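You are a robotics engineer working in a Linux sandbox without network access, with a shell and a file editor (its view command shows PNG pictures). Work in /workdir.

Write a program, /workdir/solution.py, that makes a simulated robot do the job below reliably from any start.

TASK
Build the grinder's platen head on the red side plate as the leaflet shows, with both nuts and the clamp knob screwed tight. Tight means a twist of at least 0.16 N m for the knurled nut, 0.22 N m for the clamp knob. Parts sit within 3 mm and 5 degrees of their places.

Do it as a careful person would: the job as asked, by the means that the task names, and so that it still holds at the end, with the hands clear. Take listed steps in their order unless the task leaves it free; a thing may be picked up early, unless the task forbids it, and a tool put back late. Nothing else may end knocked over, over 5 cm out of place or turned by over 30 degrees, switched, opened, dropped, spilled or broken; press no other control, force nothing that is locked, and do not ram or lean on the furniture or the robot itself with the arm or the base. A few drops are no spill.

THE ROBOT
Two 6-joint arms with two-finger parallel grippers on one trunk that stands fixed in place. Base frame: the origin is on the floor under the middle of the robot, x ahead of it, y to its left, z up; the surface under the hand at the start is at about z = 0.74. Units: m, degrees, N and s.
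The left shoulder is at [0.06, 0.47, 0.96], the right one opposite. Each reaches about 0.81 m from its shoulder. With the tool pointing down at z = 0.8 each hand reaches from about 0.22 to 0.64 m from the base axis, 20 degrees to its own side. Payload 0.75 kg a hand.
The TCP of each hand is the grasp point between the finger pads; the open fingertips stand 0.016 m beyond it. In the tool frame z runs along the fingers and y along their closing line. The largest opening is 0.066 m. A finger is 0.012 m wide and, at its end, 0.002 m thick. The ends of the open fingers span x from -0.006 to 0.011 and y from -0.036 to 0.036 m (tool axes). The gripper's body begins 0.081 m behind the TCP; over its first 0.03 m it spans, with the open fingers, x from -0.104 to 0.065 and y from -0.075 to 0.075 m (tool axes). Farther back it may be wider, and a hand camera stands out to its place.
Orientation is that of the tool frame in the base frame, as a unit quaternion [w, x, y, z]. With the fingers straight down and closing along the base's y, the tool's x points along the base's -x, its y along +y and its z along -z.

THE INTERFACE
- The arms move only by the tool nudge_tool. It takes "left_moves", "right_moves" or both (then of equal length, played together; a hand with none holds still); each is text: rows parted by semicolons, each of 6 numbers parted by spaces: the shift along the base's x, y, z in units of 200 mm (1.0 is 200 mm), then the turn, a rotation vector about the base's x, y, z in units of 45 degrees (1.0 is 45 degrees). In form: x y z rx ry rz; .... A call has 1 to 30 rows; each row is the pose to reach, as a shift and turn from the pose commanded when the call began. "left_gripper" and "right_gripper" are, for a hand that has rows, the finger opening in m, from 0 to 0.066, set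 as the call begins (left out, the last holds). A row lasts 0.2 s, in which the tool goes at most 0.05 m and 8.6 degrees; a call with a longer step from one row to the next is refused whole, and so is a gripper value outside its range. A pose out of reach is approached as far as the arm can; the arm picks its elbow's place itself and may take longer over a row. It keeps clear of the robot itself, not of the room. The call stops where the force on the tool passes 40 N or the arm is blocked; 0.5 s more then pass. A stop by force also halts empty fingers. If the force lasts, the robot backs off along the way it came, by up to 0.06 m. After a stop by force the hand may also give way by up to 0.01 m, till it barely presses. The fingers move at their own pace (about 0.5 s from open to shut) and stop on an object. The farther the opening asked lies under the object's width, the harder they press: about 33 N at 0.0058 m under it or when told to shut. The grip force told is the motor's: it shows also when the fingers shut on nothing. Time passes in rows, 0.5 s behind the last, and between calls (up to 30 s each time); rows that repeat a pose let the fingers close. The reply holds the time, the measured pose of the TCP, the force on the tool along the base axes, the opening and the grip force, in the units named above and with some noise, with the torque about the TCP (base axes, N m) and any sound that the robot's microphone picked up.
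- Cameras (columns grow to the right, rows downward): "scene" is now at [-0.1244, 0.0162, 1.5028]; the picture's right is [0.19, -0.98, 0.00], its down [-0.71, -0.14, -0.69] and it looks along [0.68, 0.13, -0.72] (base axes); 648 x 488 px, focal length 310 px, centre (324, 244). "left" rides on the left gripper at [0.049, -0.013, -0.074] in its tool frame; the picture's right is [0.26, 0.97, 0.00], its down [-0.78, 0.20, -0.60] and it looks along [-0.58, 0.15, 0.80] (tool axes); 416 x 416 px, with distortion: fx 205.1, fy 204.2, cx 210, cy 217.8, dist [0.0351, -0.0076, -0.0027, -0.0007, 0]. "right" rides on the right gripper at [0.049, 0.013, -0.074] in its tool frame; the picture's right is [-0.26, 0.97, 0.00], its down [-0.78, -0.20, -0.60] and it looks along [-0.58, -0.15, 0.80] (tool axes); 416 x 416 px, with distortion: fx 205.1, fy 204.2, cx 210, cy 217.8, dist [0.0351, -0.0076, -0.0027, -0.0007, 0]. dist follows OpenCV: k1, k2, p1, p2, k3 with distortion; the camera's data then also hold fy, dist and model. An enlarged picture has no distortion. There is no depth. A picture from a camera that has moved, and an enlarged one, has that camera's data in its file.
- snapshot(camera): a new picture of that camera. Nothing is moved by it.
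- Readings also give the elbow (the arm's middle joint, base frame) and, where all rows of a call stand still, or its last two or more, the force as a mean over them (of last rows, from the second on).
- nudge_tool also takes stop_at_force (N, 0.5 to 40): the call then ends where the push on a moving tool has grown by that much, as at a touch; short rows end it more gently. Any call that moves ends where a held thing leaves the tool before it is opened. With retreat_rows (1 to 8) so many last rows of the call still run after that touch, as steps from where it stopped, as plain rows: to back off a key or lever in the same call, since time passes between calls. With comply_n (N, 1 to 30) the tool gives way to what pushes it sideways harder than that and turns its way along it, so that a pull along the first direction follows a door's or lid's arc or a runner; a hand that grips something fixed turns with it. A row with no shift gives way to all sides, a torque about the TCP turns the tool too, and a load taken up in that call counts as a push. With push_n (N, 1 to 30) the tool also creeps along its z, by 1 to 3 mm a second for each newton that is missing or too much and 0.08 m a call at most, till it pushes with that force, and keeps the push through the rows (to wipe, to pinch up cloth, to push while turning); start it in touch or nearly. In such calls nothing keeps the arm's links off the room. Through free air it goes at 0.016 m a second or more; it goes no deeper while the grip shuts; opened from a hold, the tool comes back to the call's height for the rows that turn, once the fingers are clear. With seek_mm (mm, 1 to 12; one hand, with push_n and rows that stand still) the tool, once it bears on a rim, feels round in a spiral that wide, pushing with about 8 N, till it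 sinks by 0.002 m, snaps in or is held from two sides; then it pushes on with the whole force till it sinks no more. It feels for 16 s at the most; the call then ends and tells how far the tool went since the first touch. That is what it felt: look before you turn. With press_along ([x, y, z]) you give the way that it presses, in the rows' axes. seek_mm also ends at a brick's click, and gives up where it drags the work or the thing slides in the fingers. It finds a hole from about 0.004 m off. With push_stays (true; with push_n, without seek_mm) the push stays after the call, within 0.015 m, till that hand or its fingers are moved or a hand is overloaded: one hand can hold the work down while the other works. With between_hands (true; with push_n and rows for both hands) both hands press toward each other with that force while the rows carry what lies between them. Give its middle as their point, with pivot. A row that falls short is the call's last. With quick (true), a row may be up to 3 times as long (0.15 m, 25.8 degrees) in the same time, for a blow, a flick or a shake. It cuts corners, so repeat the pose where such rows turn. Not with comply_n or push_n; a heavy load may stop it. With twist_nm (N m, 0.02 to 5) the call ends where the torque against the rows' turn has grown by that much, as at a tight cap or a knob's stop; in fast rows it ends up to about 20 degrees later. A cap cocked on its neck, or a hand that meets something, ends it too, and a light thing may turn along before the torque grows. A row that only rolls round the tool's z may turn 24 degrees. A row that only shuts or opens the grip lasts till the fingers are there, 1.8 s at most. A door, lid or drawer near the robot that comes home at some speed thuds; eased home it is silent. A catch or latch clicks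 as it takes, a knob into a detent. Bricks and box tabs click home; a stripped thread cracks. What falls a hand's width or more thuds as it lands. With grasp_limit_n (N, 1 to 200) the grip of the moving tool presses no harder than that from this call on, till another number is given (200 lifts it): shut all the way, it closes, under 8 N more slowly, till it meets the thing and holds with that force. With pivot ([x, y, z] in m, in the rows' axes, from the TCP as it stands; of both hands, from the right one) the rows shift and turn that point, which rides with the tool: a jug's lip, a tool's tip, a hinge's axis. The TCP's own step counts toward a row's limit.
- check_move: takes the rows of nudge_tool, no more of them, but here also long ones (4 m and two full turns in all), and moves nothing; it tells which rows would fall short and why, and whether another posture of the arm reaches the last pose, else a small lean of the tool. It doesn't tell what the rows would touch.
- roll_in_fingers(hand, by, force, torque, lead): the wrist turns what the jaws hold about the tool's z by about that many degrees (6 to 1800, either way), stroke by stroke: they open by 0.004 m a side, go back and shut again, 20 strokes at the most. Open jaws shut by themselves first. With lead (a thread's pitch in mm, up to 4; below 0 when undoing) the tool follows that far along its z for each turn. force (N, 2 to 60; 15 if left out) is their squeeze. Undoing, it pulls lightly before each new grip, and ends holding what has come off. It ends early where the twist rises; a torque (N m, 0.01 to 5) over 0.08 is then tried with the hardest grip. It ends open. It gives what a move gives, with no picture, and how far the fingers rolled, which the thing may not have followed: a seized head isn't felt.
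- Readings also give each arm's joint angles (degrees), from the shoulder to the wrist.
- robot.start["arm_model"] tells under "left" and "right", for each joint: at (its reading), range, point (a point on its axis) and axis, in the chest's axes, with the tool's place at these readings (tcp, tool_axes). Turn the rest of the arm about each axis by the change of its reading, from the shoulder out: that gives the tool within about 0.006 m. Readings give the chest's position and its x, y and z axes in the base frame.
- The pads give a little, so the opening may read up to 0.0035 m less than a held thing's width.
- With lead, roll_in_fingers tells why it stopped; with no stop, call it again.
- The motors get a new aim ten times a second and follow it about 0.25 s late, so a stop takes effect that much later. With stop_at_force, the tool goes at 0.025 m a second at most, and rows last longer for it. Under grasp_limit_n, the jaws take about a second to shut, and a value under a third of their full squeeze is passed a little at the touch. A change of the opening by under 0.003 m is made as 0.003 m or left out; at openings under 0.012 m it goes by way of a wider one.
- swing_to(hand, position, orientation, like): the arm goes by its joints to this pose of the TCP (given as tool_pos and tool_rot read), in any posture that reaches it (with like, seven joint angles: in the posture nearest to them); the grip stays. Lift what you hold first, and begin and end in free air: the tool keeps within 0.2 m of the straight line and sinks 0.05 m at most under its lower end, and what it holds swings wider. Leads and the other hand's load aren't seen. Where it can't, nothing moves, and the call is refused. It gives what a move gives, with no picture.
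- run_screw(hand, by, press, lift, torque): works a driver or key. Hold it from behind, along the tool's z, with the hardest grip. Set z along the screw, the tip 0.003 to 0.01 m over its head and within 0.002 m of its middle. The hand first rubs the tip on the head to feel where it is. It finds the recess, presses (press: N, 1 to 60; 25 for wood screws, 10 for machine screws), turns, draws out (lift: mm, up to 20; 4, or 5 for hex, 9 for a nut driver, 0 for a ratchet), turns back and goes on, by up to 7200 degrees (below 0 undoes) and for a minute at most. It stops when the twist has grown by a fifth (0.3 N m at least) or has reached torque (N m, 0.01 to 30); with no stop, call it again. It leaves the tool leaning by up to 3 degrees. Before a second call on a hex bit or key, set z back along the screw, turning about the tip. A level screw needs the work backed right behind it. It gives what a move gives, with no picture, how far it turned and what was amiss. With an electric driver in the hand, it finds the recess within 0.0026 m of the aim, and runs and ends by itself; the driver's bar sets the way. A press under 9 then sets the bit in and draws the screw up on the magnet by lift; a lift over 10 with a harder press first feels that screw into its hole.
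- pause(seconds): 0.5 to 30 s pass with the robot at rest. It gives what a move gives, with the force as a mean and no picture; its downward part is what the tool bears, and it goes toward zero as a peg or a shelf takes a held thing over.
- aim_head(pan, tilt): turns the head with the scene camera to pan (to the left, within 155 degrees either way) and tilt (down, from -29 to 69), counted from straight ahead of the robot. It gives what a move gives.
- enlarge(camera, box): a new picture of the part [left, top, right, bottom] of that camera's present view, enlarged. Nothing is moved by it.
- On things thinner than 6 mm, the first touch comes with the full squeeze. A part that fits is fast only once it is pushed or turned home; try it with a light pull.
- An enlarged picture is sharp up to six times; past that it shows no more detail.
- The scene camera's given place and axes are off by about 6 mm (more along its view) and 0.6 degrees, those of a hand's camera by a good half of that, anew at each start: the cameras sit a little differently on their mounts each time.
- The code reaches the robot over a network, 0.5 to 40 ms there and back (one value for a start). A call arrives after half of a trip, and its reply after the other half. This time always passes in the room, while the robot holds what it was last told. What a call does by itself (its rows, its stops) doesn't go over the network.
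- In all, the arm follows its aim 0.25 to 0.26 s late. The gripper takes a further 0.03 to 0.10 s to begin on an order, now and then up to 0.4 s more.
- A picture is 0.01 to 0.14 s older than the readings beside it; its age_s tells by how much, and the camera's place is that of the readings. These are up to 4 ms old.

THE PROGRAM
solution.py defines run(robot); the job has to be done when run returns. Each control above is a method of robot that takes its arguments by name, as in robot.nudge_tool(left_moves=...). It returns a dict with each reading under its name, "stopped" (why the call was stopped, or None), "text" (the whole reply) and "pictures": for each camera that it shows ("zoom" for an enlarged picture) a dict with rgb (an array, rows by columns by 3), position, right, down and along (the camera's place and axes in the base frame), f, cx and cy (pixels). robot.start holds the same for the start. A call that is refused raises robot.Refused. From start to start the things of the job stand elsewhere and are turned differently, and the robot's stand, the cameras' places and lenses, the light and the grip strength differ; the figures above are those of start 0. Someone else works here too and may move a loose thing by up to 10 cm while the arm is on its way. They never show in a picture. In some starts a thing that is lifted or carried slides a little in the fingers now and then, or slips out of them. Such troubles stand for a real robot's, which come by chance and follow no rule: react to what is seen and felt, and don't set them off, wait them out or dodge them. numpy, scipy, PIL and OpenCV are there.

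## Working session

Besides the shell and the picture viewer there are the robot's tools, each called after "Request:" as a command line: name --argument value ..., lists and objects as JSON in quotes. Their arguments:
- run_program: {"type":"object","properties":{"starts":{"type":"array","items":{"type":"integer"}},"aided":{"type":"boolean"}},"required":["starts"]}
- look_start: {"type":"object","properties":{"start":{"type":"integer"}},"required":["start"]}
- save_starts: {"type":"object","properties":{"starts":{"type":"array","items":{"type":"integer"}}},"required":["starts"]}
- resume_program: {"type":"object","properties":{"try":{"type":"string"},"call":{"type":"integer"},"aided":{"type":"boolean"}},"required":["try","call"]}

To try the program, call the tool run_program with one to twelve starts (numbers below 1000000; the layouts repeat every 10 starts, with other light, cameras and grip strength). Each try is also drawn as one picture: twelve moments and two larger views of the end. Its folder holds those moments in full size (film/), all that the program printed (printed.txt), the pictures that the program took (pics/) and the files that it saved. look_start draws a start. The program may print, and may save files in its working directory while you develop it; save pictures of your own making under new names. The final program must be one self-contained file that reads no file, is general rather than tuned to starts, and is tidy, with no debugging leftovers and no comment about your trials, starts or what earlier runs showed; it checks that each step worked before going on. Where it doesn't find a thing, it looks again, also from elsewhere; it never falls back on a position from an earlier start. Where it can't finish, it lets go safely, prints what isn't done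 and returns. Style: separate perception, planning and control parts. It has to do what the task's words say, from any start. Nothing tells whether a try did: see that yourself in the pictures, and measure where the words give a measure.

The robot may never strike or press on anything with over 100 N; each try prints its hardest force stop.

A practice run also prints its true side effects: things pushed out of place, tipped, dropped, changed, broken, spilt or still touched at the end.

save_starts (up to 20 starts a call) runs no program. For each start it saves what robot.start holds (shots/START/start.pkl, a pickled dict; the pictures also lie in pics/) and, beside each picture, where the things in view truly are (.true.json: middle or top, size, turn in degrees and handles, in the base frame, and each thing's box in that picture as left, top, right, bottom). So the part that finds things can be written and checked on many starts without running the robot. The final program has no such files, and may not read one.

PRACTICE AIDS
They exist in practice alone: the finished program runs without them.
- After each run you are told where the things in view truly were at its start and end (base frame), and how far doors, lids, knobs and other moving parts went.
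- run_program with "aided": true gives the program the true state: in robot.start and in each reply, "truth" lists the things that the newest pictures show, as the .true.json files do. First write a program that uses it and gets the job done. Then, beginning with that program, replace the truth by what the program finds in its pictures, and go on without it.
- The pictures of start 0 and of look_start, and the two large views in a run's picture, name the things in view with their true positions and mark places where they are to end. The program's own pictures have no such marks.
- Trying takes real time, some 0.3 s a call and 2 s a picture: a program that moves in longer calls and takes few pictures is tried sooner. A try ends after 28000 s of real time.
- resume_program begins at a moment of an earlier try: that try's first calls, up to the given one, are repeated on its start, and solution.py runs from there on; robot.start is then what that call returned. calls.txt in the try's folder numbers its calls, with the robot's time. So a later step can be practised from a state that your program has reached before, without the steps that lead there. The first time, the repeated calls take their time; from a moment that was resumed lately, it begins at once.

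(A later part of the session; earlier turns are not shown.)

```bash
cd /workdir; cat src/00*.py src/10_geometry.py src/20_shapes.py
```

```text
"""Builds the platen head of a belt grinder with two arms.

The parts are, in order: geometry, the shapes of the things, the arm model, perception,
planning, control and the job. Lengths are in metres, and poses are 4x4 matrices in the base
frame. A hand's pose is that of the point midway between its fingertips.
"""
from collections import namedtuple
from contextlib import suppress
from dataclasses import dataclass, field, replace
from itertools import islice
from operator import attrgetter, itemgetter
import pickle, time  #DBG

import cv2
import numpy as np
from scipy.spatial import ConvexHull
from scipy.spatial.transform import Rotation

MM = 0.001
DEG = np.pi / 180
UP = np.array([0.0, 0.0, 1.0])
first = itemgetter(0)
by_score = attrgetter("score")


class Trouble(Exception):
    """A step did not work."""


class Missing(Trouble):
    """A part is nowhere to be seen."""


# ======================================================================================
# Geometry
# ======================================================================================

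def frame(position=(0, 0, 0), rotation=None):
    pose = np.eye(4)
    pose[:3, 3] = position
    if rotation is not None:
        pose[:3, :3] = rotation
    return pose


def inverse(pose):
    return frame(-pose[:3, :3].T @ pose[:3, 3], pose[:3, :3].T)


def apply(pose, points):
    return points @ pose[:3, :3].T + pose[:3, 3]


def twist(x):
    """The pose with the shift x[:3] and the rotation vector x[3:]."""
    return frame(x[:3], Rotation.from_rotvec(x[3:]).as_matrix())


def turn(axis, angle):
    """The pose that is turned about the axis with this index."""
    i, j = (axis + 1) % 3, (axis + 2) % 3
    pose = np.eye(4)
    pose[i, i] = pose[j, j] = np.cos(angle)
    pose[j, i] = np.sin(angle)
    pose[i, j] = -pose[j, i]
    return pose


def raised(pose, height):
    return frame(UP * height) @ pose


def difference(a, b):
    """The shift and the turn, in base axes, that lead from pose b to pose a."""
    return np.r_[a[:3, 3] - b[:3, 3], Rotation.from_matrix(a[:3, :3] @ b[:3, :3].T).as_rotvec()]


def displaced(pose, x):
    """The pose shifted by x[:3] and turned about its own origin by x[3:], in base axes."""
    return frame(pose[:3, 3] + x[:3], Rotation.from_rotvec(x[3:]).as_matrix() @ pose[:3, :3])


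def between(a, b, step, angle):
    """Evenly spaced poses after a, up to and including b."""
    x = difference(b, a)
    count = int(np.ceil(max(np.linalg.norm(x[:3]) / step, np.linalg.norm(x[3:]) / angle, 1)))
    return [displaced(a, x * k / count) for k in range(1, count + 1)]


def heading(pose):
    return np.arctan2(pose[1, 0], pose[0, 0])


def lean(pose):
    return np.arccos(np.clip(pose[2, 2], -1, 1))


def unspun(pose, like):
    """A round part's pose, turned about the part's own axis to be as near as may be to another."""
    rest = pose[:3, :3].T @ like[:3, :3]
    return pose @ turn(2, np.arctan2(rest[1, 0] - rest[0, 1], rest[0, 0] + rest[1, 1]))


def apart(a, b):
    """The level distance of two points."""
    return np.linalg.norm(np.asarray(a)[..., :2] - np.asarray(b)[..., :2], axis=-1)


def grid(*axes):
    return np.stack(np.meshgrid(*axes, indexing="ij"), -1).reshape(-1, len(axes))


def span(half, step):
    count = int(round(half / step))
    return np.arange(-count, count + 1) * step


def lathe(profile, centre=(0, 0), sides=48):
    """Points on the circles (radius, height) about an upright axis; given in mm."""
    angles = np.arange(sides) * 2 * np.pi / sides
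    circle = np.c_[np.cos(angles), np.sin(angles)]
    return MM * np.vstack([np.c_[circle * r + centre, np.full(sides, z)] for r, z in profile])


def drum(radius, chamfer, height, foot=0):
    top = foot + height
    return lathe([(radius - chamfer, foot), (radius, foot + chamfer),
                  (radius, top - chamfer), (radius - chamfer, top)])


def block(xs, ys, zs):
    """The points of a lattice; given in mm."""
    return MM * grid(xs, ys, zs)
# ======================================================================================
# Shapes of the things
# ======================================================================================

TABLE = 0.74
BOARD_TOP = TABLE + 9 * MM
PEG_SEAT = TABLE + 17 * MM
PEG_TOP = TABLE + 27 * MM
PLATE_TOP = TABLE + 56 * MM
AXLE_TOP = 85.2 * MM
STUD_TOP = 20.5 * MM
AXLES = {"left": MM * np.array([0, 90, 0]), "right": MM * np.array([0, -90, 0])}
STUD = MM * np.array([14, 0, 0])
PLATEN_FOOT = 8 * MM
PLATEN_FACE = -36.35 * MM

# How the colour changes from outside an outline to its inside.
REDDER = np.array([1.0, -1.0, 0.0])
BLUER = np.array([-1.0, 0.0, 1.0])
YELLOWER = np.array([0.0, 1.0, -1.0])
DARKER = np.full(3, -0.5)
EITHER = np.zeros(3)


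def solid(points):
    """The face planes of the convex body round these points."""
    return np.unique(ConvexHull(points).equations.round(6), axis=0)


def post(radius, foot, top, centre=(0, 0)):
    return solid(lathe([(radius, foot), (radius, top)], centre, 24))


class Shape:
    """Convex features (points, colour change) that show as outlines, and convex solids.

    Knurls and lobes make the true outline stray from the features by up to rough.
    """

    def __init__(self, features=(), solids=(), rough=0.0):
        self.features, self.solids, self.rough = list(features), list(solids), rough

    def __add__(self, other):
        return Shape(self.features + other.features, self.solids + other.solids)

    def at(self, pose):
        back = inverse(pose)
        return Shape([(apply(pose, points), cue) for points, cue in self.features],
                     [planes @ back for planes in self.solids], self.rough)


def plate_shape():
    corners = np.array([[-26.64, -117.8], [25.81, -117.8], [85.03, -39.77],
                        [85.03, 39.77], [25.81, 117.8], [-26.64, 117.8]])
    sides = corners - np.roll(corners, 1, 0)
    normals = sides[:, ::-1] * [1, -1] / np.linalg.norm(sides, axis=1, keepdims=True)
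    rim, edge = [], []
    for corner, a, b in zip(corners, normals, np.roll(normals, -1, 0)):
        centre = corner - 15.7 * (a + b) / (1 + a @ b)
        angles = np.arctan2(a[1], a[0]) + np.arccos(a @ b) * np.linspace(0, 1, 8)
        arc = np.c_[np.cos(angles), np.sin(angles)]
        rim += [np.c_[centre + radius * arc, [z] * 8]
                for radius, z in ((14.86, 0), (15.7, -0.84), (15.7, -9.71), (14.86, -10.55))]
        edge += [np.c_[centre + 15.2 * arc[[0, 2, 5, 7]], [z] * 4] for z in (0, -10.55)]
    shape = Shape([(MM * np.vstack(rim), REDDER)], [solid(MM * np.vstack(edge))])
    for side in (1, -1):
        axle, pin = (0, 90 * side), (14, 25 * side)
        shape += Shape([(lathe([(5.9, 0), (5.9, 71.5)], axle), EITHER),
                        (lathe([(5, 72.5), (5, 83.1), (2.9, 85.2)], axle), EITHER),
                        (lathe([(3.7, 0), (3.7, 9.85), (2.5, 11.05)], pin), -REDDER)],
                       [post(5.9, 0.6, 71.3, axle), post(5, 69, 84, axle)])
    shape += Shape([(lathe([(4.05, 0), (4.05, 18.4), (1.9, 20.5)], (14, 0)), -REDDER)]
                   + [(lathe([(4.3, 0), (3, 1)], (x, 0)), -REDDER) for x in (52.3, 72.35)],
                   [post(4, 0.6, 19, (14, 0)), solid(block((95, 185), (-30, 30), (-56, 8)))])
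    return shape


def platen_shape():
    face = np.vstack([block((-38.6, -34.1), (-58, 58), (0, 63.3)),
                      block((-39.3, -33.4), (-57.3, 57.3), (0, 63.3)),
                      block((-38.6, -34.1), (-57.3, 57.3), (0, 64))])
    foot = block((-33.4, 17.7), (-37, 37), (0, 8))
    holes = [(lathe([(4.2, 8)], (0, y)), DARKER) for y in (-25, 0, 25)]
    return Shape([(face, EITHER), (foot, EITHER)] + holes, [solid(face), solid(foot)], 0.1 * MM)


def hand_shape(opening):
    """The fingers, in the frame of their tips."""
    solids = []
    for side in (1, -1):
        inner = opening / 2 / MM
        finger = np.vstack([block((-5, 5), (inner, inner + 1.6), (0,)),
                            block((-27.3, 18), (inner + 6.2, inner + 30), (-65,))])
        root = block((-30, 30), (inner + 4, inner + 30), (-100, -55))
        solids += [solid(finger * [1, side, 1]), solid(root * [1, side, 1])]
    return Shape([], solids)


def fingertip_shape(opening):
    """The outlines of the fingers' ends; a collar hides where the model is cut off."""
    shape = Shape()
    for side in (1, -1):
        inner = opening / 2 / MM
        finger = np.vstack([block((-4.95,), (inner, inner + 1.6), (-0.26,)),
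                            block((4.95,), (inner, inner + 1.6), (0,)),
                            block((-15.2, 10.95), (inner + 2.86, inner + 14.87), (-30,))])
        collar = block((-17, 13), (inner + 1, inner + 17), (-32, -26))
        shape += Shape([(finger * [1, side, 1], DARKER)], [solid(collar * [1, side, 1])])
    return shape


def hand_points(opening):
    """Points on the underside of the whole gripper, in the frame of the fingertips."""
    inner = opening / 2 / MM
    finger = np.vstack([block(np.linspace(-5 - 0.343 * up, 5 + 0.2 * up, 3 + up // 20),
                              inner + np.linspace(0.095 * up, 1.6 + 0.44 * up, 2 + up // 30), (-up,))
                        for up in range(0, 71, 7)])
    return np.vstack([finger, finger * [1, -1, 1],
                      block(span(30, 10), span(75, 10), (-97,)),
                      block(np.arange(36, 67, 10), span(30, 10), (-84,)),
                      block(np.arange(-112, -30, 10), span(30, 10), (-106,))])


@dataclass(eq=False)
class Kind:
    """A kind of part. Its frame has its origin in the middle of its underside."""
    name: str
    radius: float
    height: float
    shape: Shape
    skin: np.ndarray            # points all over its surface
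    colour: str
    coloured: np.ndarray        # points that show the colour when seen from above
    plain: np.ndarray           # points that do not
    middle: np.ndarray          # the middle of its coloured bulk
    ends: tuple = (np.eye(4),)  # the frames in which it is the same
    mass: float = 0.0           # in kg, where it is enough to weigh an arm down

    @property
    def any_side(self):
        """Its colour from wherever it is seen: steel is a darker grey only from the front."""
        return "steel" if self.colour == "grey" else self.colour


def ring(name, radius, height, body, circles, colour, coloured, plain, rough=0.1):
    """A round part that is the same either way up; the circles (radius, cue) are on both ends."""
    faces = [(lathe([(size, z)]), cue) for size, cue in circles for z in (0, height)]
    skin = lathe([(radius, z) for z in np.linspace(0, height, 2 + height // 15)], sides=16)
    return Kind(name, radius * MM, height * MM, Shape([body] + faces, [post(radius, 0, height)], rough * MM),
                skin, colour, lathe(coloured, sides=8), lathe(plain, sides=8), UP * height * MM / 2,
                (np.eye(4), frame(UP * height * MM) @ turn(0, np.pi)))


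def wheel(name, cue, colour):
    return ring(name, 25.4, 48, (drum(25.18, 1.15, 48), cue), [(20.48, -cue)],
                colour, [(22.8, 48)], [(18.3, 48)])


PLATE = plate_shape()
SPACER = ring("spacer", 10, 12, (drum(9.93, 0.39, 12), DARKER), [],
              "black", [(8, 12)], [(19, 6)])
BEARING = ring("bearing", 16, 10, (drum(15.86, 0.56, 10), EITHER), [(13.45, REDDER), (9.38, -REDDER)],
               "red", [(11.3, 10)], [(7, 10), (15.3, 10)])
SLEEVE = ring("sleeve", 9, 36, (drum(8.88, 0.12, 36), YELLOWER), [(6.7, DARKER)],
              "brass", [(5, 8), (5, 18), (7.6, 36)], [(16, 36)], 0.15)
BLACK_WHEEL = wheel("black wheel", DARKER, "black")
BLUE_WHEEL = wheel("blue wheel", BLUER, "blue")
WASHER = ring("washer", 12, 5, (drum(11.95, 0.44, 5), REDDER), [],
              "orange", [(9.3, 5)], [(18, 3)])
NUT = ring("nut", 15, 14, (drum(14.4, 1, 14), EITHER), [(13.84, EITHER), (6.19, EITHER)],
           "steel", [(10, 14)], [(24, 7)], 0.15)
KNOB = Kind("clamp knob", 17 * MM, 77 * MM,
            Shape([(lathe([(16.35, 61), (16.35, 74), (13.85, 77)]), DARKER),
                   (lathe([(8, 0), (8, 62)]), EITHER)],
                  [post(16.4, 60.5, 75), post(8, 0, 62)], 0.25 * MM),
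            lathe([(8, 0), (8, 20), (8, 40), (17, 61), (17, 77)], sides=16),
            "black", lathe([(5, 77), (12, 75)], sides=8), lathe([(27, 70)], sides=8), UP * 69 * MM)
PLATEN = Kind("platen", 70 * MM, 64 * MM, platen_shape(),
              np.vstack([block((-39.3, -33.4), span(58, 5.8), (0, 32, 64)),
                         block(np.linspace(-33.4, 17.7, 7), span(37, 7.4), (0,))]),
              "grey", block((-37,), (-52, -26, 0, 26, 52), (10, 32, 56)),
              np.vstack([block((-37,), (-68, 68), (10, 32, 56)),
                         block((-44,), (-40, 0, 40), (-8,))]),
              np.array([PLATEN_FACE, 0, 32 * MM]), mass=0.55)
STOCK = {SPACER: 2, BEARING: 4, SLEEVE: 2, BLACK_WHEEL: 1, BLUE_WHEEL: 1,
         WASHER: 2, NUT: 2, PLATEN: 1, KNOB: 1}
BOARDS = ((SPACER, BEARING, WASHER, KNOB), (SLEEVE, NUT))       # the parts that stand on pegs
FURNITURE = [solid(block((0, 1000), (-1000, 1000), (700, TABLE / MM))),     # the table
             solid(block((-300, 205), (-1000, 1000), (700, 850)))]          # the robot's deck


@dataclass(eq=False)
class Thing:
    kind: Kind
    pose: np.ndarray
    state: str = "loose"        # or "fitted", or "lost": then the pose is only a guess

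    @property
    def place(self):
        return self.pose[:3, 3]

    @property
    def middle(self):
        return apply(self.pose, self.kind.middle)

    @property
    def skin(self):
        return apply(self.pose, self.kind.skin)

    @property
    def solids(self):
        return self.kind.shape.at(self.pose).solids

    @property
    def leaning(self):
        return lean(self.pose) > 4 * DEG


@dataclass
class Bench:
    """What is known of the plate, the peg boards and the parts."""
    plate: np.ndarray
    things: list = field(default_factory=list)
    boards: list = field(default_factory=list)      # the solids of the boards and their pegs
    free_spots: np.ndarray = None       # rows of x, y and the radius of bare table round them
    misses: list = field(default_factory=list)      # the hand's poses at grasps that failed

    def having(self, state, kind=None):
        return [thing for thing in self.things if thing.state == state and kind in (None, thing.kind)]

    def add_boards(self):
        """Notes the boards and their pegs, from the parts that stand on them."""
        for kinds in BOARDS:
            pegs = np.float32([thing.place[:2] / MM for thing in self.having("loose") if thing.kind in kinds])
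            if len(pegs):
                middle, size, angle = cv2.minAreaRect(pegs)
                corners = cv2.boxPoints((middle, tuple(side + 62 for side in size), angle))
                self.boards.append(solid(np.array([(*corner * MM, z) for corner in corners
                                                   for z in (TABLE, BOARD_TOP)])))
                self.boards += [post(6, BOARD_TOP / MM, PEG_TOP / MM, peg) for peg in pegs]

    def fixture(self):
        """The plate with the parts that are on it, in the plate's frame."""
        return sum((thing.kind.shape.at(inverse(self.plate) @ thing.pose)
                    for thing in self.having("fitted")), PLATE)

    def over_plate(self, place):
        return (PLATE.solids[0] @ inverse(self.plate) @ np.r_[place[:2], PLATE_TOP - 5 * MM, 1]).max() < 5 * MM

    def screens(self, without=None):
        """The solids that may hide a part from a camera."""
        return PLATE.at(self.plate).solids + [planes for thing in self.things for planes in thing.solids
                                              if thing is not without and thing.state != "lost"]

    def obstacles(self, without=None):
        return (PLATE.at(self.plate).solids + self.boards + FURNITURE
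                + [planes for thing in self.things for planes in thing.solids if thing is not without])cat: 'src/00*.py': No such file or directory
```

```bash
cd /workdir; cat src/30_arm_model.py src/40_perception.py
```

```text
# ======================================================================================
# Arm model
# ======================================================================================

UPPER_ARM = np.array([0.05955, 0, 0.3])
FOREARM = 0.3
WRIST_TO_TCP = 0.1997
TCP_TO_TIPS = frame((1.8 * MM, 0, 16 * MM))
ELBOW_STRAIGHT = np.arctan2(UPPER_ARM[0], UPPER_ARM[2])
LINKS = np.array([[0, 0, 0], [0, 0, 0], UPPER_ARM, [0, 0, 0.2], [0, 0, 0.1], [0, 0, 0.1047]])
LINK_MASSES = np.array([0, 0.8, 0.32, 0.41, 0.12, 0.75])
LINK_CENTRES = np.array([[0, 0, 0], [0.01, 0, 0.21], [0, 0, 0.105],
                         [0, 0, 0.05], [0, 0, 0.045], [-0.012, 0, 0]])
JOINT_AXES = (2, 1, 1, 2, 1, 2)
JOINT_LOW = np.array([-175, -104, 2, -175, -105, -175]) * DEG
JOINT_HIGH = np.array([175, 70, 178, 175, 126, 175]) * DEG


def reserve(joints):
    """The angle that is left before a joint's end or before elbow or wrist is too nearly straight."""
    return min(joints[2] - ELBOW_STRAIGHT - 15 * DEG, 3 * (joints[4] - 10 * DEG),
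               3 * min((joints - JOINT_LOW).min(), (JOINT_HIGH - joints).min()) - 3 * DEG)


class Kinematics:
    """An arm as drawn: six joint angles give the pose of its TCP."""

    def __init__(self, side):
        sign = -1 if side == "left" else 1
        self.shoulder = np.array([0.06, -0.47 * sign, 0.96])
        self.signs = np.array([sign, 1, 1, sign, 1, sign])

    def links(self, joints):
        pose, poses = frame(self.shoulder), []
        for link, axis, angle in zip(LINKS, JOINT_AXES, joints * self.signs):
            pose = pose @ frame(link) @ turn(axis, angle)
            poses.append(pose)
        return poses

    def tool(self, joints):
        return self.links(joints)[-1] @ frame((0, 0, WRIST_TO_TCP - LINKS[5, 2]))

    def joints(self, tool):
        """The elbow-up angles for a pose; beyond reach, those of the stretched arm."""
        wrist = tool[:3, 3] - WRIST_TO_TCP * tool[:3, 2] - self.shoulder
        upper = np.linalg.norm(UPPER_ARM)
        bend = np.arccos(np.clip(
            (wrist @ wrist - upper ** 2 - FOREARM ** 2) / (2 * upper * FOREARM), -1, 1))
        swing = np.arctan2(wrist[1], wrist[0])
        lift = (np.arctan2(np.hypot(*wrist[:2]), wrist[2]) - ELBOW_STRAIGHT
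                - np.arctan2(FOREARM * np.sin(bend), upper + FOREARM * np.cos(bend)))
        elbow = bend + ELBOW_STRAIGHT
        rest = (turn(2, swing) @ turn(1, lift + elbow)).T[:3, :3] @ tool[:3, :3]
        return self.signs * [swing, lift, elbow, np.arctan2(rest[1, 2], rest[0, 2]),
                             np.arccos(np.clip(rest[2, 2], -1, 1)),
                             np.arctan2(rest[2, 1], -rest[2, 0])]

    def axes(self, links):
        return np.array([link[:3, axis] for link, axis in zip(links, JOINT_AXES)]) * self.signs[:, None]

    def jacobian(self, joints):
        links = self.links(joints)
        axes, origins = self.axes(links), np.array([link[:3, 3] for link in links])
        return np.c_[np.cross(axes, self.tool(joints)[:3, 3] - origins), axes].T

    def weight_torques(self, joints):
        links = self.links(joints)
        centres = np.array([apply(link, centre) for link, centre in zip(links, LINK_CENTRES)])
        levers = [LINK_MASSES[k:] @ (centres[k:] - links[k][:3, 3]) for k in range(6)]
        return (self.axes(links) * np.cross(levers, -9.81 * UP)).sum(1)


class Calibration:
    """Where an arm's camera and fingertips truly are, learned from sightings of the plate.

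    The unknowns are the joints' zero errors, their give under the arm's weight, a shift
    of the shoulder and the camera's error on its mount.
    """
    SPREAD = np.r_[[2 * DEG] * 6, np.array([0.001, 0.1, 0.1, 0.3, 0.5, 0.001]) * DEG,
                   [8 * MM] * 3, [1.5 * MM] * 3, [0.4 * DEG] * 3]
    SCATTER = np.diag(np.r_[[0.8 * MM] * 3, [0.2 * DEG] * 3] ** 2)

    def __init__(self, kinematics, mount):
        self.kinematics = kinematics
        self.mount = mount
        self.errors = np.zeros(len(self.SPREAD))
        self.sightings = []

    @property
    def tips_in_camera(self):
        return inverse(self.mount) @ TCP_TO_TIPS

    def camera(self, joints, errors=None, torques=None):
        errors = self.errors if errors is None else errors
        torques = self.kinematics.weight_torques(joints) if torques is None else torques
        tool = self.kinematics.tool(joints + errors[:6] + errors[6:12] * torques)
        return frame(errors[12:15]) @ tool @ self.mount @ twist(errors[15:])

    def tips(self, joints):
        return self.camera(joints) @ self.tips_in_camera

    def joints(self, tips):
        """The joint readings at which the fingertips have this pose."""
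        errors = self.errors
        true = self.kinematics.joints(
            frame(-errors[12:15]) @ tips @ inverse(self.mount @ twist(errors[15:]) @ self.tips_in_camera))
        return true - errors[:6] - errors[6:12] * self.kinematics.weight_torques(true - errors[:6])

    def learn(self, joints, seen, plate, information):
        """Takes in that the camera saw the plate at the pose seen, in the camera's frame."""
        covariance = np.linalg.inv(information + np.eye(6)) + self.SCATTER
        self.sightings.append((joints, self.kinematics.weight_torques(joints), seen,
                               np.linalg.cholesky(np.linalg.inv(covariance)).T))

        def misfit(errors):
            return np.concatenate([errors / self.SPREAD] + [
                weight @ difference(self.camera(angles, errors, torques) @ sight, plate)
                for angles, torques, sight, weight in self.sightings])

        for _ in range(3 if len(self.sightings) < 8 else 1):
            now = misfit(self.errors)
            slopes = np.stack([misfit(self.errors + nudge) - now
                               for nudge in np.diag(self.SPREAD * 1e-3)], 1) * 1e3
            self.errors = self.errors - self.SPREAD * np.linalg.lstsq(slopes, now, rcond=None)[0]
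# ======================================================================================
# Perception
# ======================================================================================

TABLE_GREY = 170

Samples = namedtuple("Samples", "points normals cues")
Fit = namedtuple("Fit", "pose quality count information")
Sighting = namedtuple("Sighting", "kind pose score view")


class View:
    """An undistorted picture, its camera's pose and the solids that may hide things in it."""

    def __init__(self, picture, gains=1.0):
        self.rgb = picture["rgb"]  #DBG
        self.image = cv2.GaussianBlur((picture["rgb"] * gains).astype(np.float32), (0, 0), 0.8)
        left, _, right = np.linalg.svd(
            np.column_stack([picture["right"], picture["down"], picture["along"]]))
        self.eye = frame(picture["position"], left @ right)
        self.focal = picture["f"]
        self.centre = np.array([picture["cx"], picture["cy"]]) - 0.5
        self.size = np.array(self.image.shape[1::-1])
        self.screens = []
        self.cache = {}

    def project(self, points):
        """The pixels of points that are given in the camera's frame."""
        return points[..., :2] / np.maximum(points[..., 2:], MM) * self.focal + self.centre

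    def pixels(self, points):
        return self.project(apply(inverse(self.eye), points))

    def shows(self, pixels, margin=3):
        return ((pixels > margin) & (pixels < self.size - 1 - margin)).all(-1)

    def on_level(self, pixels, height):
        """Where the rays through these pixels meet a level plane."""
        flat = (np.asarray(pixels, float) - self.centre) / self.focal
        rays = np.concatenate([flat, np.ones_like(flat[..., :1])], -1) @ self.eye[:3, :3].T
        return self.eye[:3, 3] + rays * (height - self.eye[2, 3]) / np.minimum(rays[..., 2:], -0.05)

    def colour(self, name):
        if name not in self.cache:
            self.cache[name] = colour_map(self.image, name)
        return self.cache[name]

    def blurred(self, blur):
        if blur not in self.cache:
            self.cache[blur] = cv2.GaussianBlur(self.image, (0, 0), blur)
        return self.cache[blur]


def sample(image, pixels):
    """The image's values at a 2-D array of pixels."""
    pixels = pixels.astype(np.float32)
    return np.concatenate([cv2.remap(image, pixels[k:k + 30000], None, cv2.INTER_LINEAR,
                                     borderMode=cv2.BORDER_REPLICATE)
                           for k in range(0, len(pixels), 30000)])


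def ramp(value, low, high):
    return np.clip((value - low) / (high - low), 0, 1)


def white_balance(view):
    """The gains of the three colours that make the table a fixed grey."""
    pixels = view.pixels(grid(np.arange(0.25, 0.8, 0.01), span(0.6, 0.01), (TABLE,)))
    colours = sample(view.image, pixels[view.shows(pixels)][None])[0]
    colours = colours[np.argsort(colours[:, 2])]
    return TABLE_GREY / colours[int(0.6 * len(colours)):int(0.85 * len(colours))].mean(0)


def colour_map(image, name):
    """How surely each pixel has the named colour, from 0 to 1."""
    red, green, blue = np.moveaxis(image, -1, 0)
    light, top = image.mean(-1) / TABLE_GREY, image.max(-1) + 10
    warmth = (red - blue) / top
    hue = (green - blue) / np.maximum(red - blue, 1)        # from 0 for red to 1 for yellow
    maps = {
        "red": lambda: ramp(warmth, 0.35, 0.6) * ramp(hue, 0.35, 0.26),
        "orange": lambda: ramp(warmth, 0.45, 0.6) * ramp(np.abs(hue - 0.4), 0.15, 0.08),
        "brass": lambda: ramp(warmth, 0.45, 0.62) * ramp(hue, 0.48, 0.56),
        "blue": lambda: ramp(warmth, -0.2, -0.5),
        "black": lambda: ramp(light, 0.42, 0.28) * ramp(np.abs(warmth), 0.5, 0.35),
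        "steel": lambda: ramp(np.abs(warmth), 0.28, 0.17) * ramp(light, 0.3, 0.45),
        "grey": lambda: ramp(np.abs(warmth), 0.25, 0.15) * ramp(light, 0.86, 0.72),
    }
    return maps[name]().astype(np.float32)


def hidden(eye, points, solids, margin):
    """Which points lie behind or inside one of the solids, each grown by the margin."""
    result = np.zeros(len(points), bool)
    for planes in solids:
        outside = planes[:, :3] @ eye + planes[:, 3] - margin
        nearing = -(points - eye) @ planes[:, :3].T
        crossing = outside / np.where(np.abs(nearing) < 1e-12, 1e-12, nearing)
        enter = np.where(nearing > -1e-12, crossing, 0).max(1)
        leave = np.where(nearing > -1e-12, 1, crossing).min(1)
        result |= np.maximum(enter, 0) < np.minimum(leave, 1)
    return result


def outline(view, points, spacing):
    """Evenly spaced points, with their normals, on the outline of points in the camera's frame."""
    points = points[points[:, 2] > 10 * MM]
    if len(points) < 3:
        return np.zeros((0, 3)), np.zeros((0, 2))
    hull = cv2.convexHull(view.project(points).astype(np.float32), returnPoints=False)[:, 0]
    heads, tails = points[hull], points[np.roll(hull, -1)]
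    sides = view.project(tails) - view.project(heads)
    lengths = np.linalg.norm(sides, axis=1)
    ends = np.r_[0, np.cumsum(lengths)]
    along = np.arange(spacing / 2, min(ends[-1], 2e4), spacing)
    k = np.searchsorted(ends, along) - 1
    share = ((along - ends[k]) / lengths[k])[:, None]
    share = share * heads[k, 2:] / (share * heads[k, 2:] + (1 - share) * tails[k, 2:])
    return heads[k] * (1 - share) + tails[k] * share, sides[k, ::-1] * [1, -1] / lengths[k, None]


def visible_edges(view, shape, pose, spacing=4):
    """The outline points of a shape, in its own frame, that the view should show."""
    seen = inverse(view.eye) @ pose
    parts = [outline(view, apply(seen, points), spacing) for points, _ in shape.features]
    cues = np.vstack([np.tile(cue, (len(part[0]), 1))
                      for part, (_, cue) in zip(parts, shape.features)])
    points, normals = (np.vstack(column) for column in zip(*parts))
    keep = view.shows(view.project(points))
    points, normals, cues = apply(inverse(seen), points[keep]), normals[keep], cues[keep]
    keep = ~hidden(inverse(seen)[:3, 3], points, shape.solids, -0.4 * MM)
    keep &= ~hidden(view.eye[:3, 3], apply(pose, points), view.screens, 1 * MM)
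    return Samples(points[keep], normals[keep], cues[keep])


def contrast(change, cues):
    """How well a colour change, taken outward over an edge, agrees with the expected one."""
    return np.where(cues.any(-1), -(change * cues).sum(-1), 0.8 * np.linalg.norm(change, axis=-1))


def edge_support(view, pixels, edges, blur):
    """For each row of pixels, how well the picture has the edges there, from 0 to 1."""
    image, step = view.blurred(blur), edges.normals * blur
    change = sample(image, pixels + step) - sample(image, pixels - step)
    strength = np.maximum(contrast(change, edges.cues), 0)
    return (strength / (strength + 16)).mean(-1)


def edge_offsets(view, pixels, edges, reach):
    """How far out along its normal each edge is found within reach, and how surely."""
    steps = np.arange(-reach - 1, reach + 1.01, 0.5)
    lines = pixels[:, None] + steps[:, None] * edges.normals[:, None]
    across = (edges.normals[:, ::-1] * [1, -1])[:, None]
    profile = sum(sample(view.image, lines + k * across) for k in (-1.2, 0, 1.2)) / 3
    strength = contrast(profile[:, 2:] - profile[:, :-2], edges.cues[:, None])
    before, middle, after = strength[:, :-2], strength[:, 1:-1], strength[:, 2:]
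    peaks = middle * ((middle >= before) & (middle > after))
    steps = steps[2:-2]
    best = np.argmax(peaks * np.exp(-0.5 * (steps / (0.7 * reach)) ** 2), 1)
    at = np.arange(len(best)), best
    bend = np.minimum(before[at] - 2 * middle[at] + after[at], -1e-6)
    offsets = steps[best] + np.clip(0.25 * (before[at] - after[at]) / bend, -0.5, 0.5)
    return offsets, ramp(peaks[at], 2, 10)


def refine(views, shape, pose, spread, reaches, prior=None):
    """Fits a shape's pose to the edges in the views.

    The spread tells how far it may shift and turn, in base axes, from the prior pose.
    """
    prior = pose if prior is None else prior
    stiffness = 1 / np.maximum(spread, 1e-7) ** 2
    stray = shape.rough * views[0].focal / np.linalg.norm(pose[:3, 3] - views[0].eye[:3, 3])
    for reach in np.add(reaches, stray):
        rows = []
        for view in views:
            edges = visible_edges(view, shape, pose)
            if len(edges.points) < 4:
                continue
            points = apply(pose, edges.points)
            pixels = view.pixels(points)
            pull = np.stack([((view.pixels(points + nudge) - pixels) * edges.normals).sum(1) / 1e-6
                             for nudge in np.eye(3) * 1e-6], 1)
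            rows.append((np.c_[pull, np.cross(points - pose[:3, 3], pull)],
                         *edge_offsets(view, pixels, edges, reach)))
        if not rows:
            return Fit(pose, 0.0, 0, np.zeros((6, 6)))
        slopes, offsets, sureness = (np.concatenate(column) for column in zip(*rows))
        drift, step = difference(pose, prior), np.zeros(6)
        for _ in range(6):
            weights = sureness / (1 + ((offsets - slopes @ step) / (0.3 * reach)) ** 2) / 4
            information = slopes.T @ (slopes * weights[:, None])
            step = np.linalg.solve(information + np.diag(stiffness),
                                   slopes.T @ (weights * offsets) - stiffness * drift)
        pose = displaced(pose, step)
    agreeing = (np.abs(offsets - slopes @ step) < 1.2 + stray) & (sureness > 0.2)
    return Fit(pose, agreeing.mean(), agreeing.sum(), information)


def sweep(view, shape, pose, moves, blur):
    """The best edge support after one of these small shifts and turns, and the pose that has it."""
    edges = visible_edges(view, shape, pose, 6)
    if len(edges.points) < 4:
        return 0.0, pose
    edges = Samples(*(column[::len(column) // 150 + 1] for column in edges))
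    arms = edges.points @ pose[:3, :3].T
    turns = Rotation.from_rotvec(moves[:, 3:]).as_matrix()
    points = arms @ turns.transpose(0, 2, 1) + (pose[:3, 3] + moves[:, :3])[:, None]
    support = edge_support(view, view.pixels(points), edges, blur)
    return support.max(), displaced(pose, moves[support.argmax()])


def shifts(xs=(0,), ys=(0,), zs=(0,), yaws=(0,)):
    return grid(xs, ys, zs, (0,), (0,), yaws)


def freedom(level, vertical, tilt=0.0, yaw=0.0):
    return np.array([level, level, vertical, tilt, tilt, yaw])


def colour_match(view, kind, pose, places):
    """How well a part, turned as in pose, would explain the colours at each of these places."""
    colours = view.colour(kind.colour)
    inner, outer = (view.pixels(places[:, None] + points @ pose[:3, :3].T)
                    for points in (kind.coloured, kind.plain))
    match = sample(colours, inner).mean(1) - sample(colours, outer).mean(1)
    return match * view.shows(inner).all(1)


def spot_plate(view):
    """The rough place of the red plate: the largest red patch."""
    count, _, stats, middles = cv2.connectedComponentsWithStats(
        (view.colour("red") > 0.6).astype(np.uint8))
    for k in 1 + np.argsort(-stats[1:count, cv2.CC_STAT_AREA])[:3]:
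        place = view.on_level(middles[k], PLATE_TOP)
        distance = np.linalg.norm(place - view.eye[:3, 3])
        if 0.006 < stats[k, cv2.CC_STAT_AREA] * (distance / view.focal) ** 2 < 0.04:
            yield place


def fit_plate(view, place):
    """The plate's pose in a close view from the scene camera, given its rough place."""
    fits = []
    for yaw in span(40 * DEG, 20 * DEG):
        pose = frame(place) @ turn(2, yaw) @ frame((-20 * MM, 0, 0))
        moves = shifts(span(18 * MM, 3 * MM), span(12 * MM, 3 * MM), yaws=span(9 * DEG, 3 * DEG))
        _, pose = sweep(view, Shape(PLATE.features[:1]), pose, moves, 3)
        fits.append(refine([view], PLATE, pose, freedom(20 * MM, 8 * MM, 0.6 * DEG, 0.1),
                           (10, 8, 6, 4, 3, 2)))
    return max(fits, key=lambda fit: fit.quality)


def colour_peaks(view, kind, level, count):
    """The poses on a level where the colours suit a part best."""
    corners = view.on_level(grid((0, view.size[0]), (0, view.size[1])), level)
    low = np.maximum(corners.min(0), (0.2, -0.65, 0))
    high = np.minimum(corners.max(0), (0.85, 0.65, 1))
    step = 4 * MM if kind is PLATEN else 1.5 * MM
    places = grid(np.arange(low[0], high[0], step), np.arange(low[1], high[1], step), (level,))
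    places = places[view.shows(view.pixels(places), -40)]
    if not len(places):
        return
    turns = [turn(2, yaw) for yaw in (span(72 * DEG, 8 * DEG) if kind is PLATEN else (0,))]
    matches = np.array([colour_match(view, kind, pose, places) for pose in turns])
    for _ in range(count):
        k, best = np.unravel_index(matches.argmax(), matches.shape)
        if matches[k, best] < 0.15:
            return
        yield frame(places[best]) @ turns[k], matches[k, best]
        matches[:, apart(places, places[best]) < kind.radius + 6 * MM] = 0


def fit_fingertips(view, opening):
    """The fingertips' true pose in a view whose camera is given in the frame of the tips."""
    shape, near = fingertip_shape(opening), span(9 * MM, 1.5 * MM)
    _, start = sweep(view, shape, np.eye(4), shifts(near, near, near), 3)
    return refine([view], shape, start, freedom(5 * MM, 5 * MM), (8, 5, 3, 2))


def fit_fixture(views, shape, pose, slack):
    """The apparent pose of the plate and what is on it, seen by a camera off by about slack."""
    view, start = views[0], pose
    blur = 1.0
    if slack > 3 * MM:
        near = span(slack, slack / 9)
        blur = max(1.5, 0.07 * slack * view.focal / np.linalg.norm(pose[:3, 3] - view.eye[:3, 3]))
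        _, start = sweep(view, shape, pose, shifts(near, near, span(slack / 2, slack / 4),
                                                   span(3 * slack, 1.5 * slack)), blur)
    spread = freedom(slack, slack, 2 * slack, 2 * slack)
    reaches = (3 * blur + 3, 2 * blur + 3, blur + 3, 3, 2, 2)
    return refine(views, shape, start, spread, reaches, pose)


def tint(view, kind, pose):
    """Whether a part in this pose would have its colour, from 0 to 1."""
    pixels = view.pixels(np.array([apply(pose @ end, kind.coloured) for end in kind.ends]))
    return ramp(sample(view.colour(kind.any_side), pixels).mean(1).max(), 0.1, 0.5)


def fit_part(view, kind, pose, moves, spread):
    """The sighting of a part that is near the given pose, after about one of these moves."""
    size = np.linalg.norm(pose[:3, 3] - view.eye[:3, 3]) / view.focal
    blur = round(max(np.abs(moves[:, :2]).max() / size / 20, 1.2), 1)
    _, start = sweep(view, kind.shape, pose, moves, blur)
    fit = refine([view], kind.shape, start, spread, (2 * blur + 3, 2 * blur + 2, blur + 2, 2.5, 2))
    score = fit.quality * tint(view, kind, fit.pose) * ramp(fit.count, 5, 15)
    return Sighting(kind, fit.pose if kind is PLATEN else unspun(fit.pose, pose), score, view)


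def nearby(kind, slack):
    """The moves of a part that is up to slack off sideways."""
    near = span(slack, max(slack / 12, 0.5 * MM))
    return shifts(near, near, yaws=span(12 * DEG, 3 * DEG) if kind is PLATEN else (0,))


def fit_on_pin(view, kind, seat, reach):
    """The sighting of a part that may be anywhere on its pin, up to reach above its seat."""
    near = span(2 * MM, 1 * MM)
    return max((fit_part(view, kind, raised(seat, height), shifts(near, near, span(4 * MM, 1 * MM)),
                         freedom(2 * MM, 4 * MM, 3 * DEG, 1 * DEG))
                for height in np.arange(0, reach + 4 * MM, 7 * MM)), key=by_score)


def sight_parts(view, kind, count):
    """Sightings of parts that stand as they are laid out: on their pegs or on the table."""
    level = PEG_SEAT if any(kind in kinds for kinds in BOARDS) else TABLE
    for pose, match in colour_peaks(view, kind, level, count):
        sighting = fit_part(view, kind, pose, nearby(kind, 4 * MM), freedom(4 * MM, 1 * MM, 0, 6 * DEG))
        yield sighting._replace(score=match * sighting.score)


def overlap(a, b):
    """Whether two sightings claim the same pixels."""
    for one, other in ((a, b), (b, a)):
        probes = apply(one.pose, one.kind.coloured)
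        solids = other.kind.shape.at(other.pose).solids
        if hidden(one.view.eye[:3, 3], probes, solids, 0).mean() > 0.6:
            return True
    return False


def find_parts(views):
    """The most convincing sightings, no more of a kind than there are."""
    sightings = [sighting for kind, count in STOCK.items() for view in views
                 for sighting in sight_parts(view, kind, 2 * count + 3)]
    found = []
    for sighting in sorted(sightings, key=by_score, reverse=True):
        room = STOCK[sighting.kind] - sum(other.kind is sighting.kind for other in found)
        if room and sighting.score > 0.4 and not any(overlap(sighting, other) for other in found):
            found.append(sighting)
    return found


def busy_spots(view, kind, around, reach):
    """Level places within reach where a part's colour and unexplained edges come together."""
    step = min(kind.radius, 36 * MM) / 6
    axis = span(reach, step)
    places = around + grid(axis, axis, (0,))
    pixels = view.pixels(places)
    free = view.shows(pixels)
    free[free] = ~hidden(view.eye[:3, 3], places[free], view.screens, 3 * MM)
    blur = round(max(step * view.focal / np.linalg.norm(around - view.eye[:3, 3]) / 4, 0.5), 1)
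    slopes = np.gradient(view.blurred(blur), axis=(0, 1))
    edges = ramp(blur * np.sqrt((slopes[0] ** 2 + slopes[1] ** 2).sum(-1)), 2, 12).astype(np.float32)
    colour, detail = (cv2.GaussianBlur(sample(image, pixels.reshape(len(axis), -1, 2))
                                       * free.reshape(len(axis), -1), (0, 0), 3.5).ravel()
                      for image in (view.colour(kind.any_side), edges))
    interest = colour * detail
    while interest.max() > 0.004:
        best = interest.argmax()
        yield places[best]
        interest[apart(places, places[best]) < 7 * step] = 0


def postures(kind):
    """The turns in which a dropped part may come to rest."""
    if kind is PLATEN:
        return [turn(2, yaw) for yaw in np.arange(0, 360, 10) * DEG]
    return [turn(2, 2 * np.pi * k / count) @ turn(1, tilt * DEG)
            for tilt, count in ((0, 1), (22, 7), (45, 13), (68, 17), (85, 29)) for k in range(count)]


def plausibility(view, kind, pose):
    """From 0 to 1: is a part in this pose in view, and clear of the table and of other things?"""
    skin = apply(pose, kind.skin[::3])
    shown = view.shows(view.pixels(skin)) & ~hidden(view.eye[:3, 3], skin, view.screens, -1 * MM)
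    depth = max(-(skin @ planes[:, :3].T + planes[:, 3]).max(1).min() for planes in view.screens + FURNITURE)
    return ramp(shown.mean(), 0.2, 0.7) * ramp(depth, 12 * MM, 5 * MM)


def refit_stray(view, kind, pose, slack):
    """Sightings of a part near this pose. One that may as well stand upright is taken to do so."""
    guesses = [(pose, 8 * DEG, 0.88)] * (kind is not PLATEN)
    if lean(pose) < 25 * DEG:
        guesses.append((frame(apply(pose, kind.middle)) @ turn(2, heading(pose)) @ frame(-kind.middle), 0, 1))
    sightings = []
    for guess, tilt, prior in guesses:
        seen = fit_part(view, kind, guess, nearby(kind, slack), freedom(5 * MM, 5 * MM, tilt, 8 * DEG))
        sightings.append(seen._replace(score=prior * seen.score * plausibility(view, kind, seen.pose)))
    return max(sightings, key=by_score)


def fit_stray(view, kind, place, levels):
    """Sightings, in different postures, of a part that shows at about this place."""
    step, pixel, centring = min(kind.radius, 40 * MM) / 8, view.pixels(place), frame(-kind.middle)
    shape, lean_by = kind.shape.at(centring), (0,) if kind is PLATEN else span(8 * DEG, 8 * DEG)
    blur = round(max(0.7 * step * view.focal / np.linalg.norm(place - view.eye[:3, 3]), 1.2), 1)

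    def best_of(poses, moves, count, unlike):
        swept = [sweep(view, shape, pose, moves, blur) for pose in poses]
        rated = [(support * tint(view, kind, pose @ centring) * plausibility(view, kind, pose @ centring), pose)
                 for support, pose in swept]
        chosen, axis = [], 0 if kind is PLATEN else 2
        for _, pose in sorted(rated, key=first, reverse=True):
            if all(pose[:3, axis] @ other[:3, axis] < np.cos(unlike) for other in chosen):
                chosen.append(pose)
        return chosen[:count]

    poses = [frame(view.on_level(pixel, level - apply(posture @ centring, kind.skin)[:, 2].min())) @ posture
             for level in levels for posture in postures(kind)]
    poses = best_of(poses, shifts(span(8 * step, step), span(8 * step, step)), 14, 2 * DEG)
    near = span(step, step)
    poses = best_of(poses, grid(near, near, span(8 * MM, 4 * MM), lean_by, lean_by, span(8 * DEG, 4 * DEG)),
                    6, 12 * DEG)
    return [refit_stray(view, kind, pose @ centring, 3 * step) for pose in poses]


def sight_strays(view, kind, bench, around, reach, count):
    """Sightings of a part in any posture, on the table, a board or the plate; the best first."""
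    low = busy_spots(view, kind, np.r_[around[:2], PEG_SEAT], reach)
    high = busy_spots(view, kind, np.r_[around[:2], PLATE_TOP + 10 * MM], reach + 20 * MM)
    spots = ([(place, (TABLE, TABLE + 13 * MM)) for place in islice(low, count)]
             + [(place, (PLATE_TOP,)) for place in islice(filter(bench.over_plate, islice(high, 30)), count)])
    return sorted((sighting for spot in spots for sighting in fit_stray(view, kind, *spot)),
                  key=by_score, reverse=True)


def agreed(sightings, views):
    """The posture of a part that suits two views best, as it is fitted in the last of them."""
    pairs = [[refit_stray(view, sighting.kind, sighting.pose, 8 * MM) for view in views] for sighting in sightings]
    return max((second._replace(score=(one.score + second.score) / 2
                                * ramp(abs(one.pose[:3, 2] @ second.pose[:3, 2]), np.cos(35 * DEG), np.cos(12 * DEG)))
                for one, second in pairs), key=by_score)


def distinct(sightings, last):
    """The fair sightings at separate places; the best, and those near the last known place, first."""
    def middle(sighting):
        return apply(sighting.pose, sighting.kind.middle)

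    chosen = []
    for sighting in sorted(sightings, key=lambda each: 0.6 * apart(middle(each), last) - each.score):
        if sighting.score > 0.45 and all(apart(middle(sighting), middle(other)) > 25 * MM for other in chosen):
            chosen.append(sighting)
    return chosen


def bare_table(view, places):
    """For each place, the radius within which the table is bare."""
    radii = np.arange(0, 101, 5)
    discs = places[:, None] + lathe([(radius, 0) for radius in radii], sides=32)
    shades = np.log(sample(view.image, view.pixels(discs)) + 6)
    shades -= np.median(shades.reshape(-1, 3), axis=0)
    bare = (np.abs(shades.mean(-1)) < 0.3) & (np.ptp(shades, axis=-1) < 0.16)
    rings = bare.reshape(len(places), len(radii), 32).sum(-1) >= 31
    return np.cumprod(rings, axis=1).sum(1) * 5 * MM - 5 * MM
```

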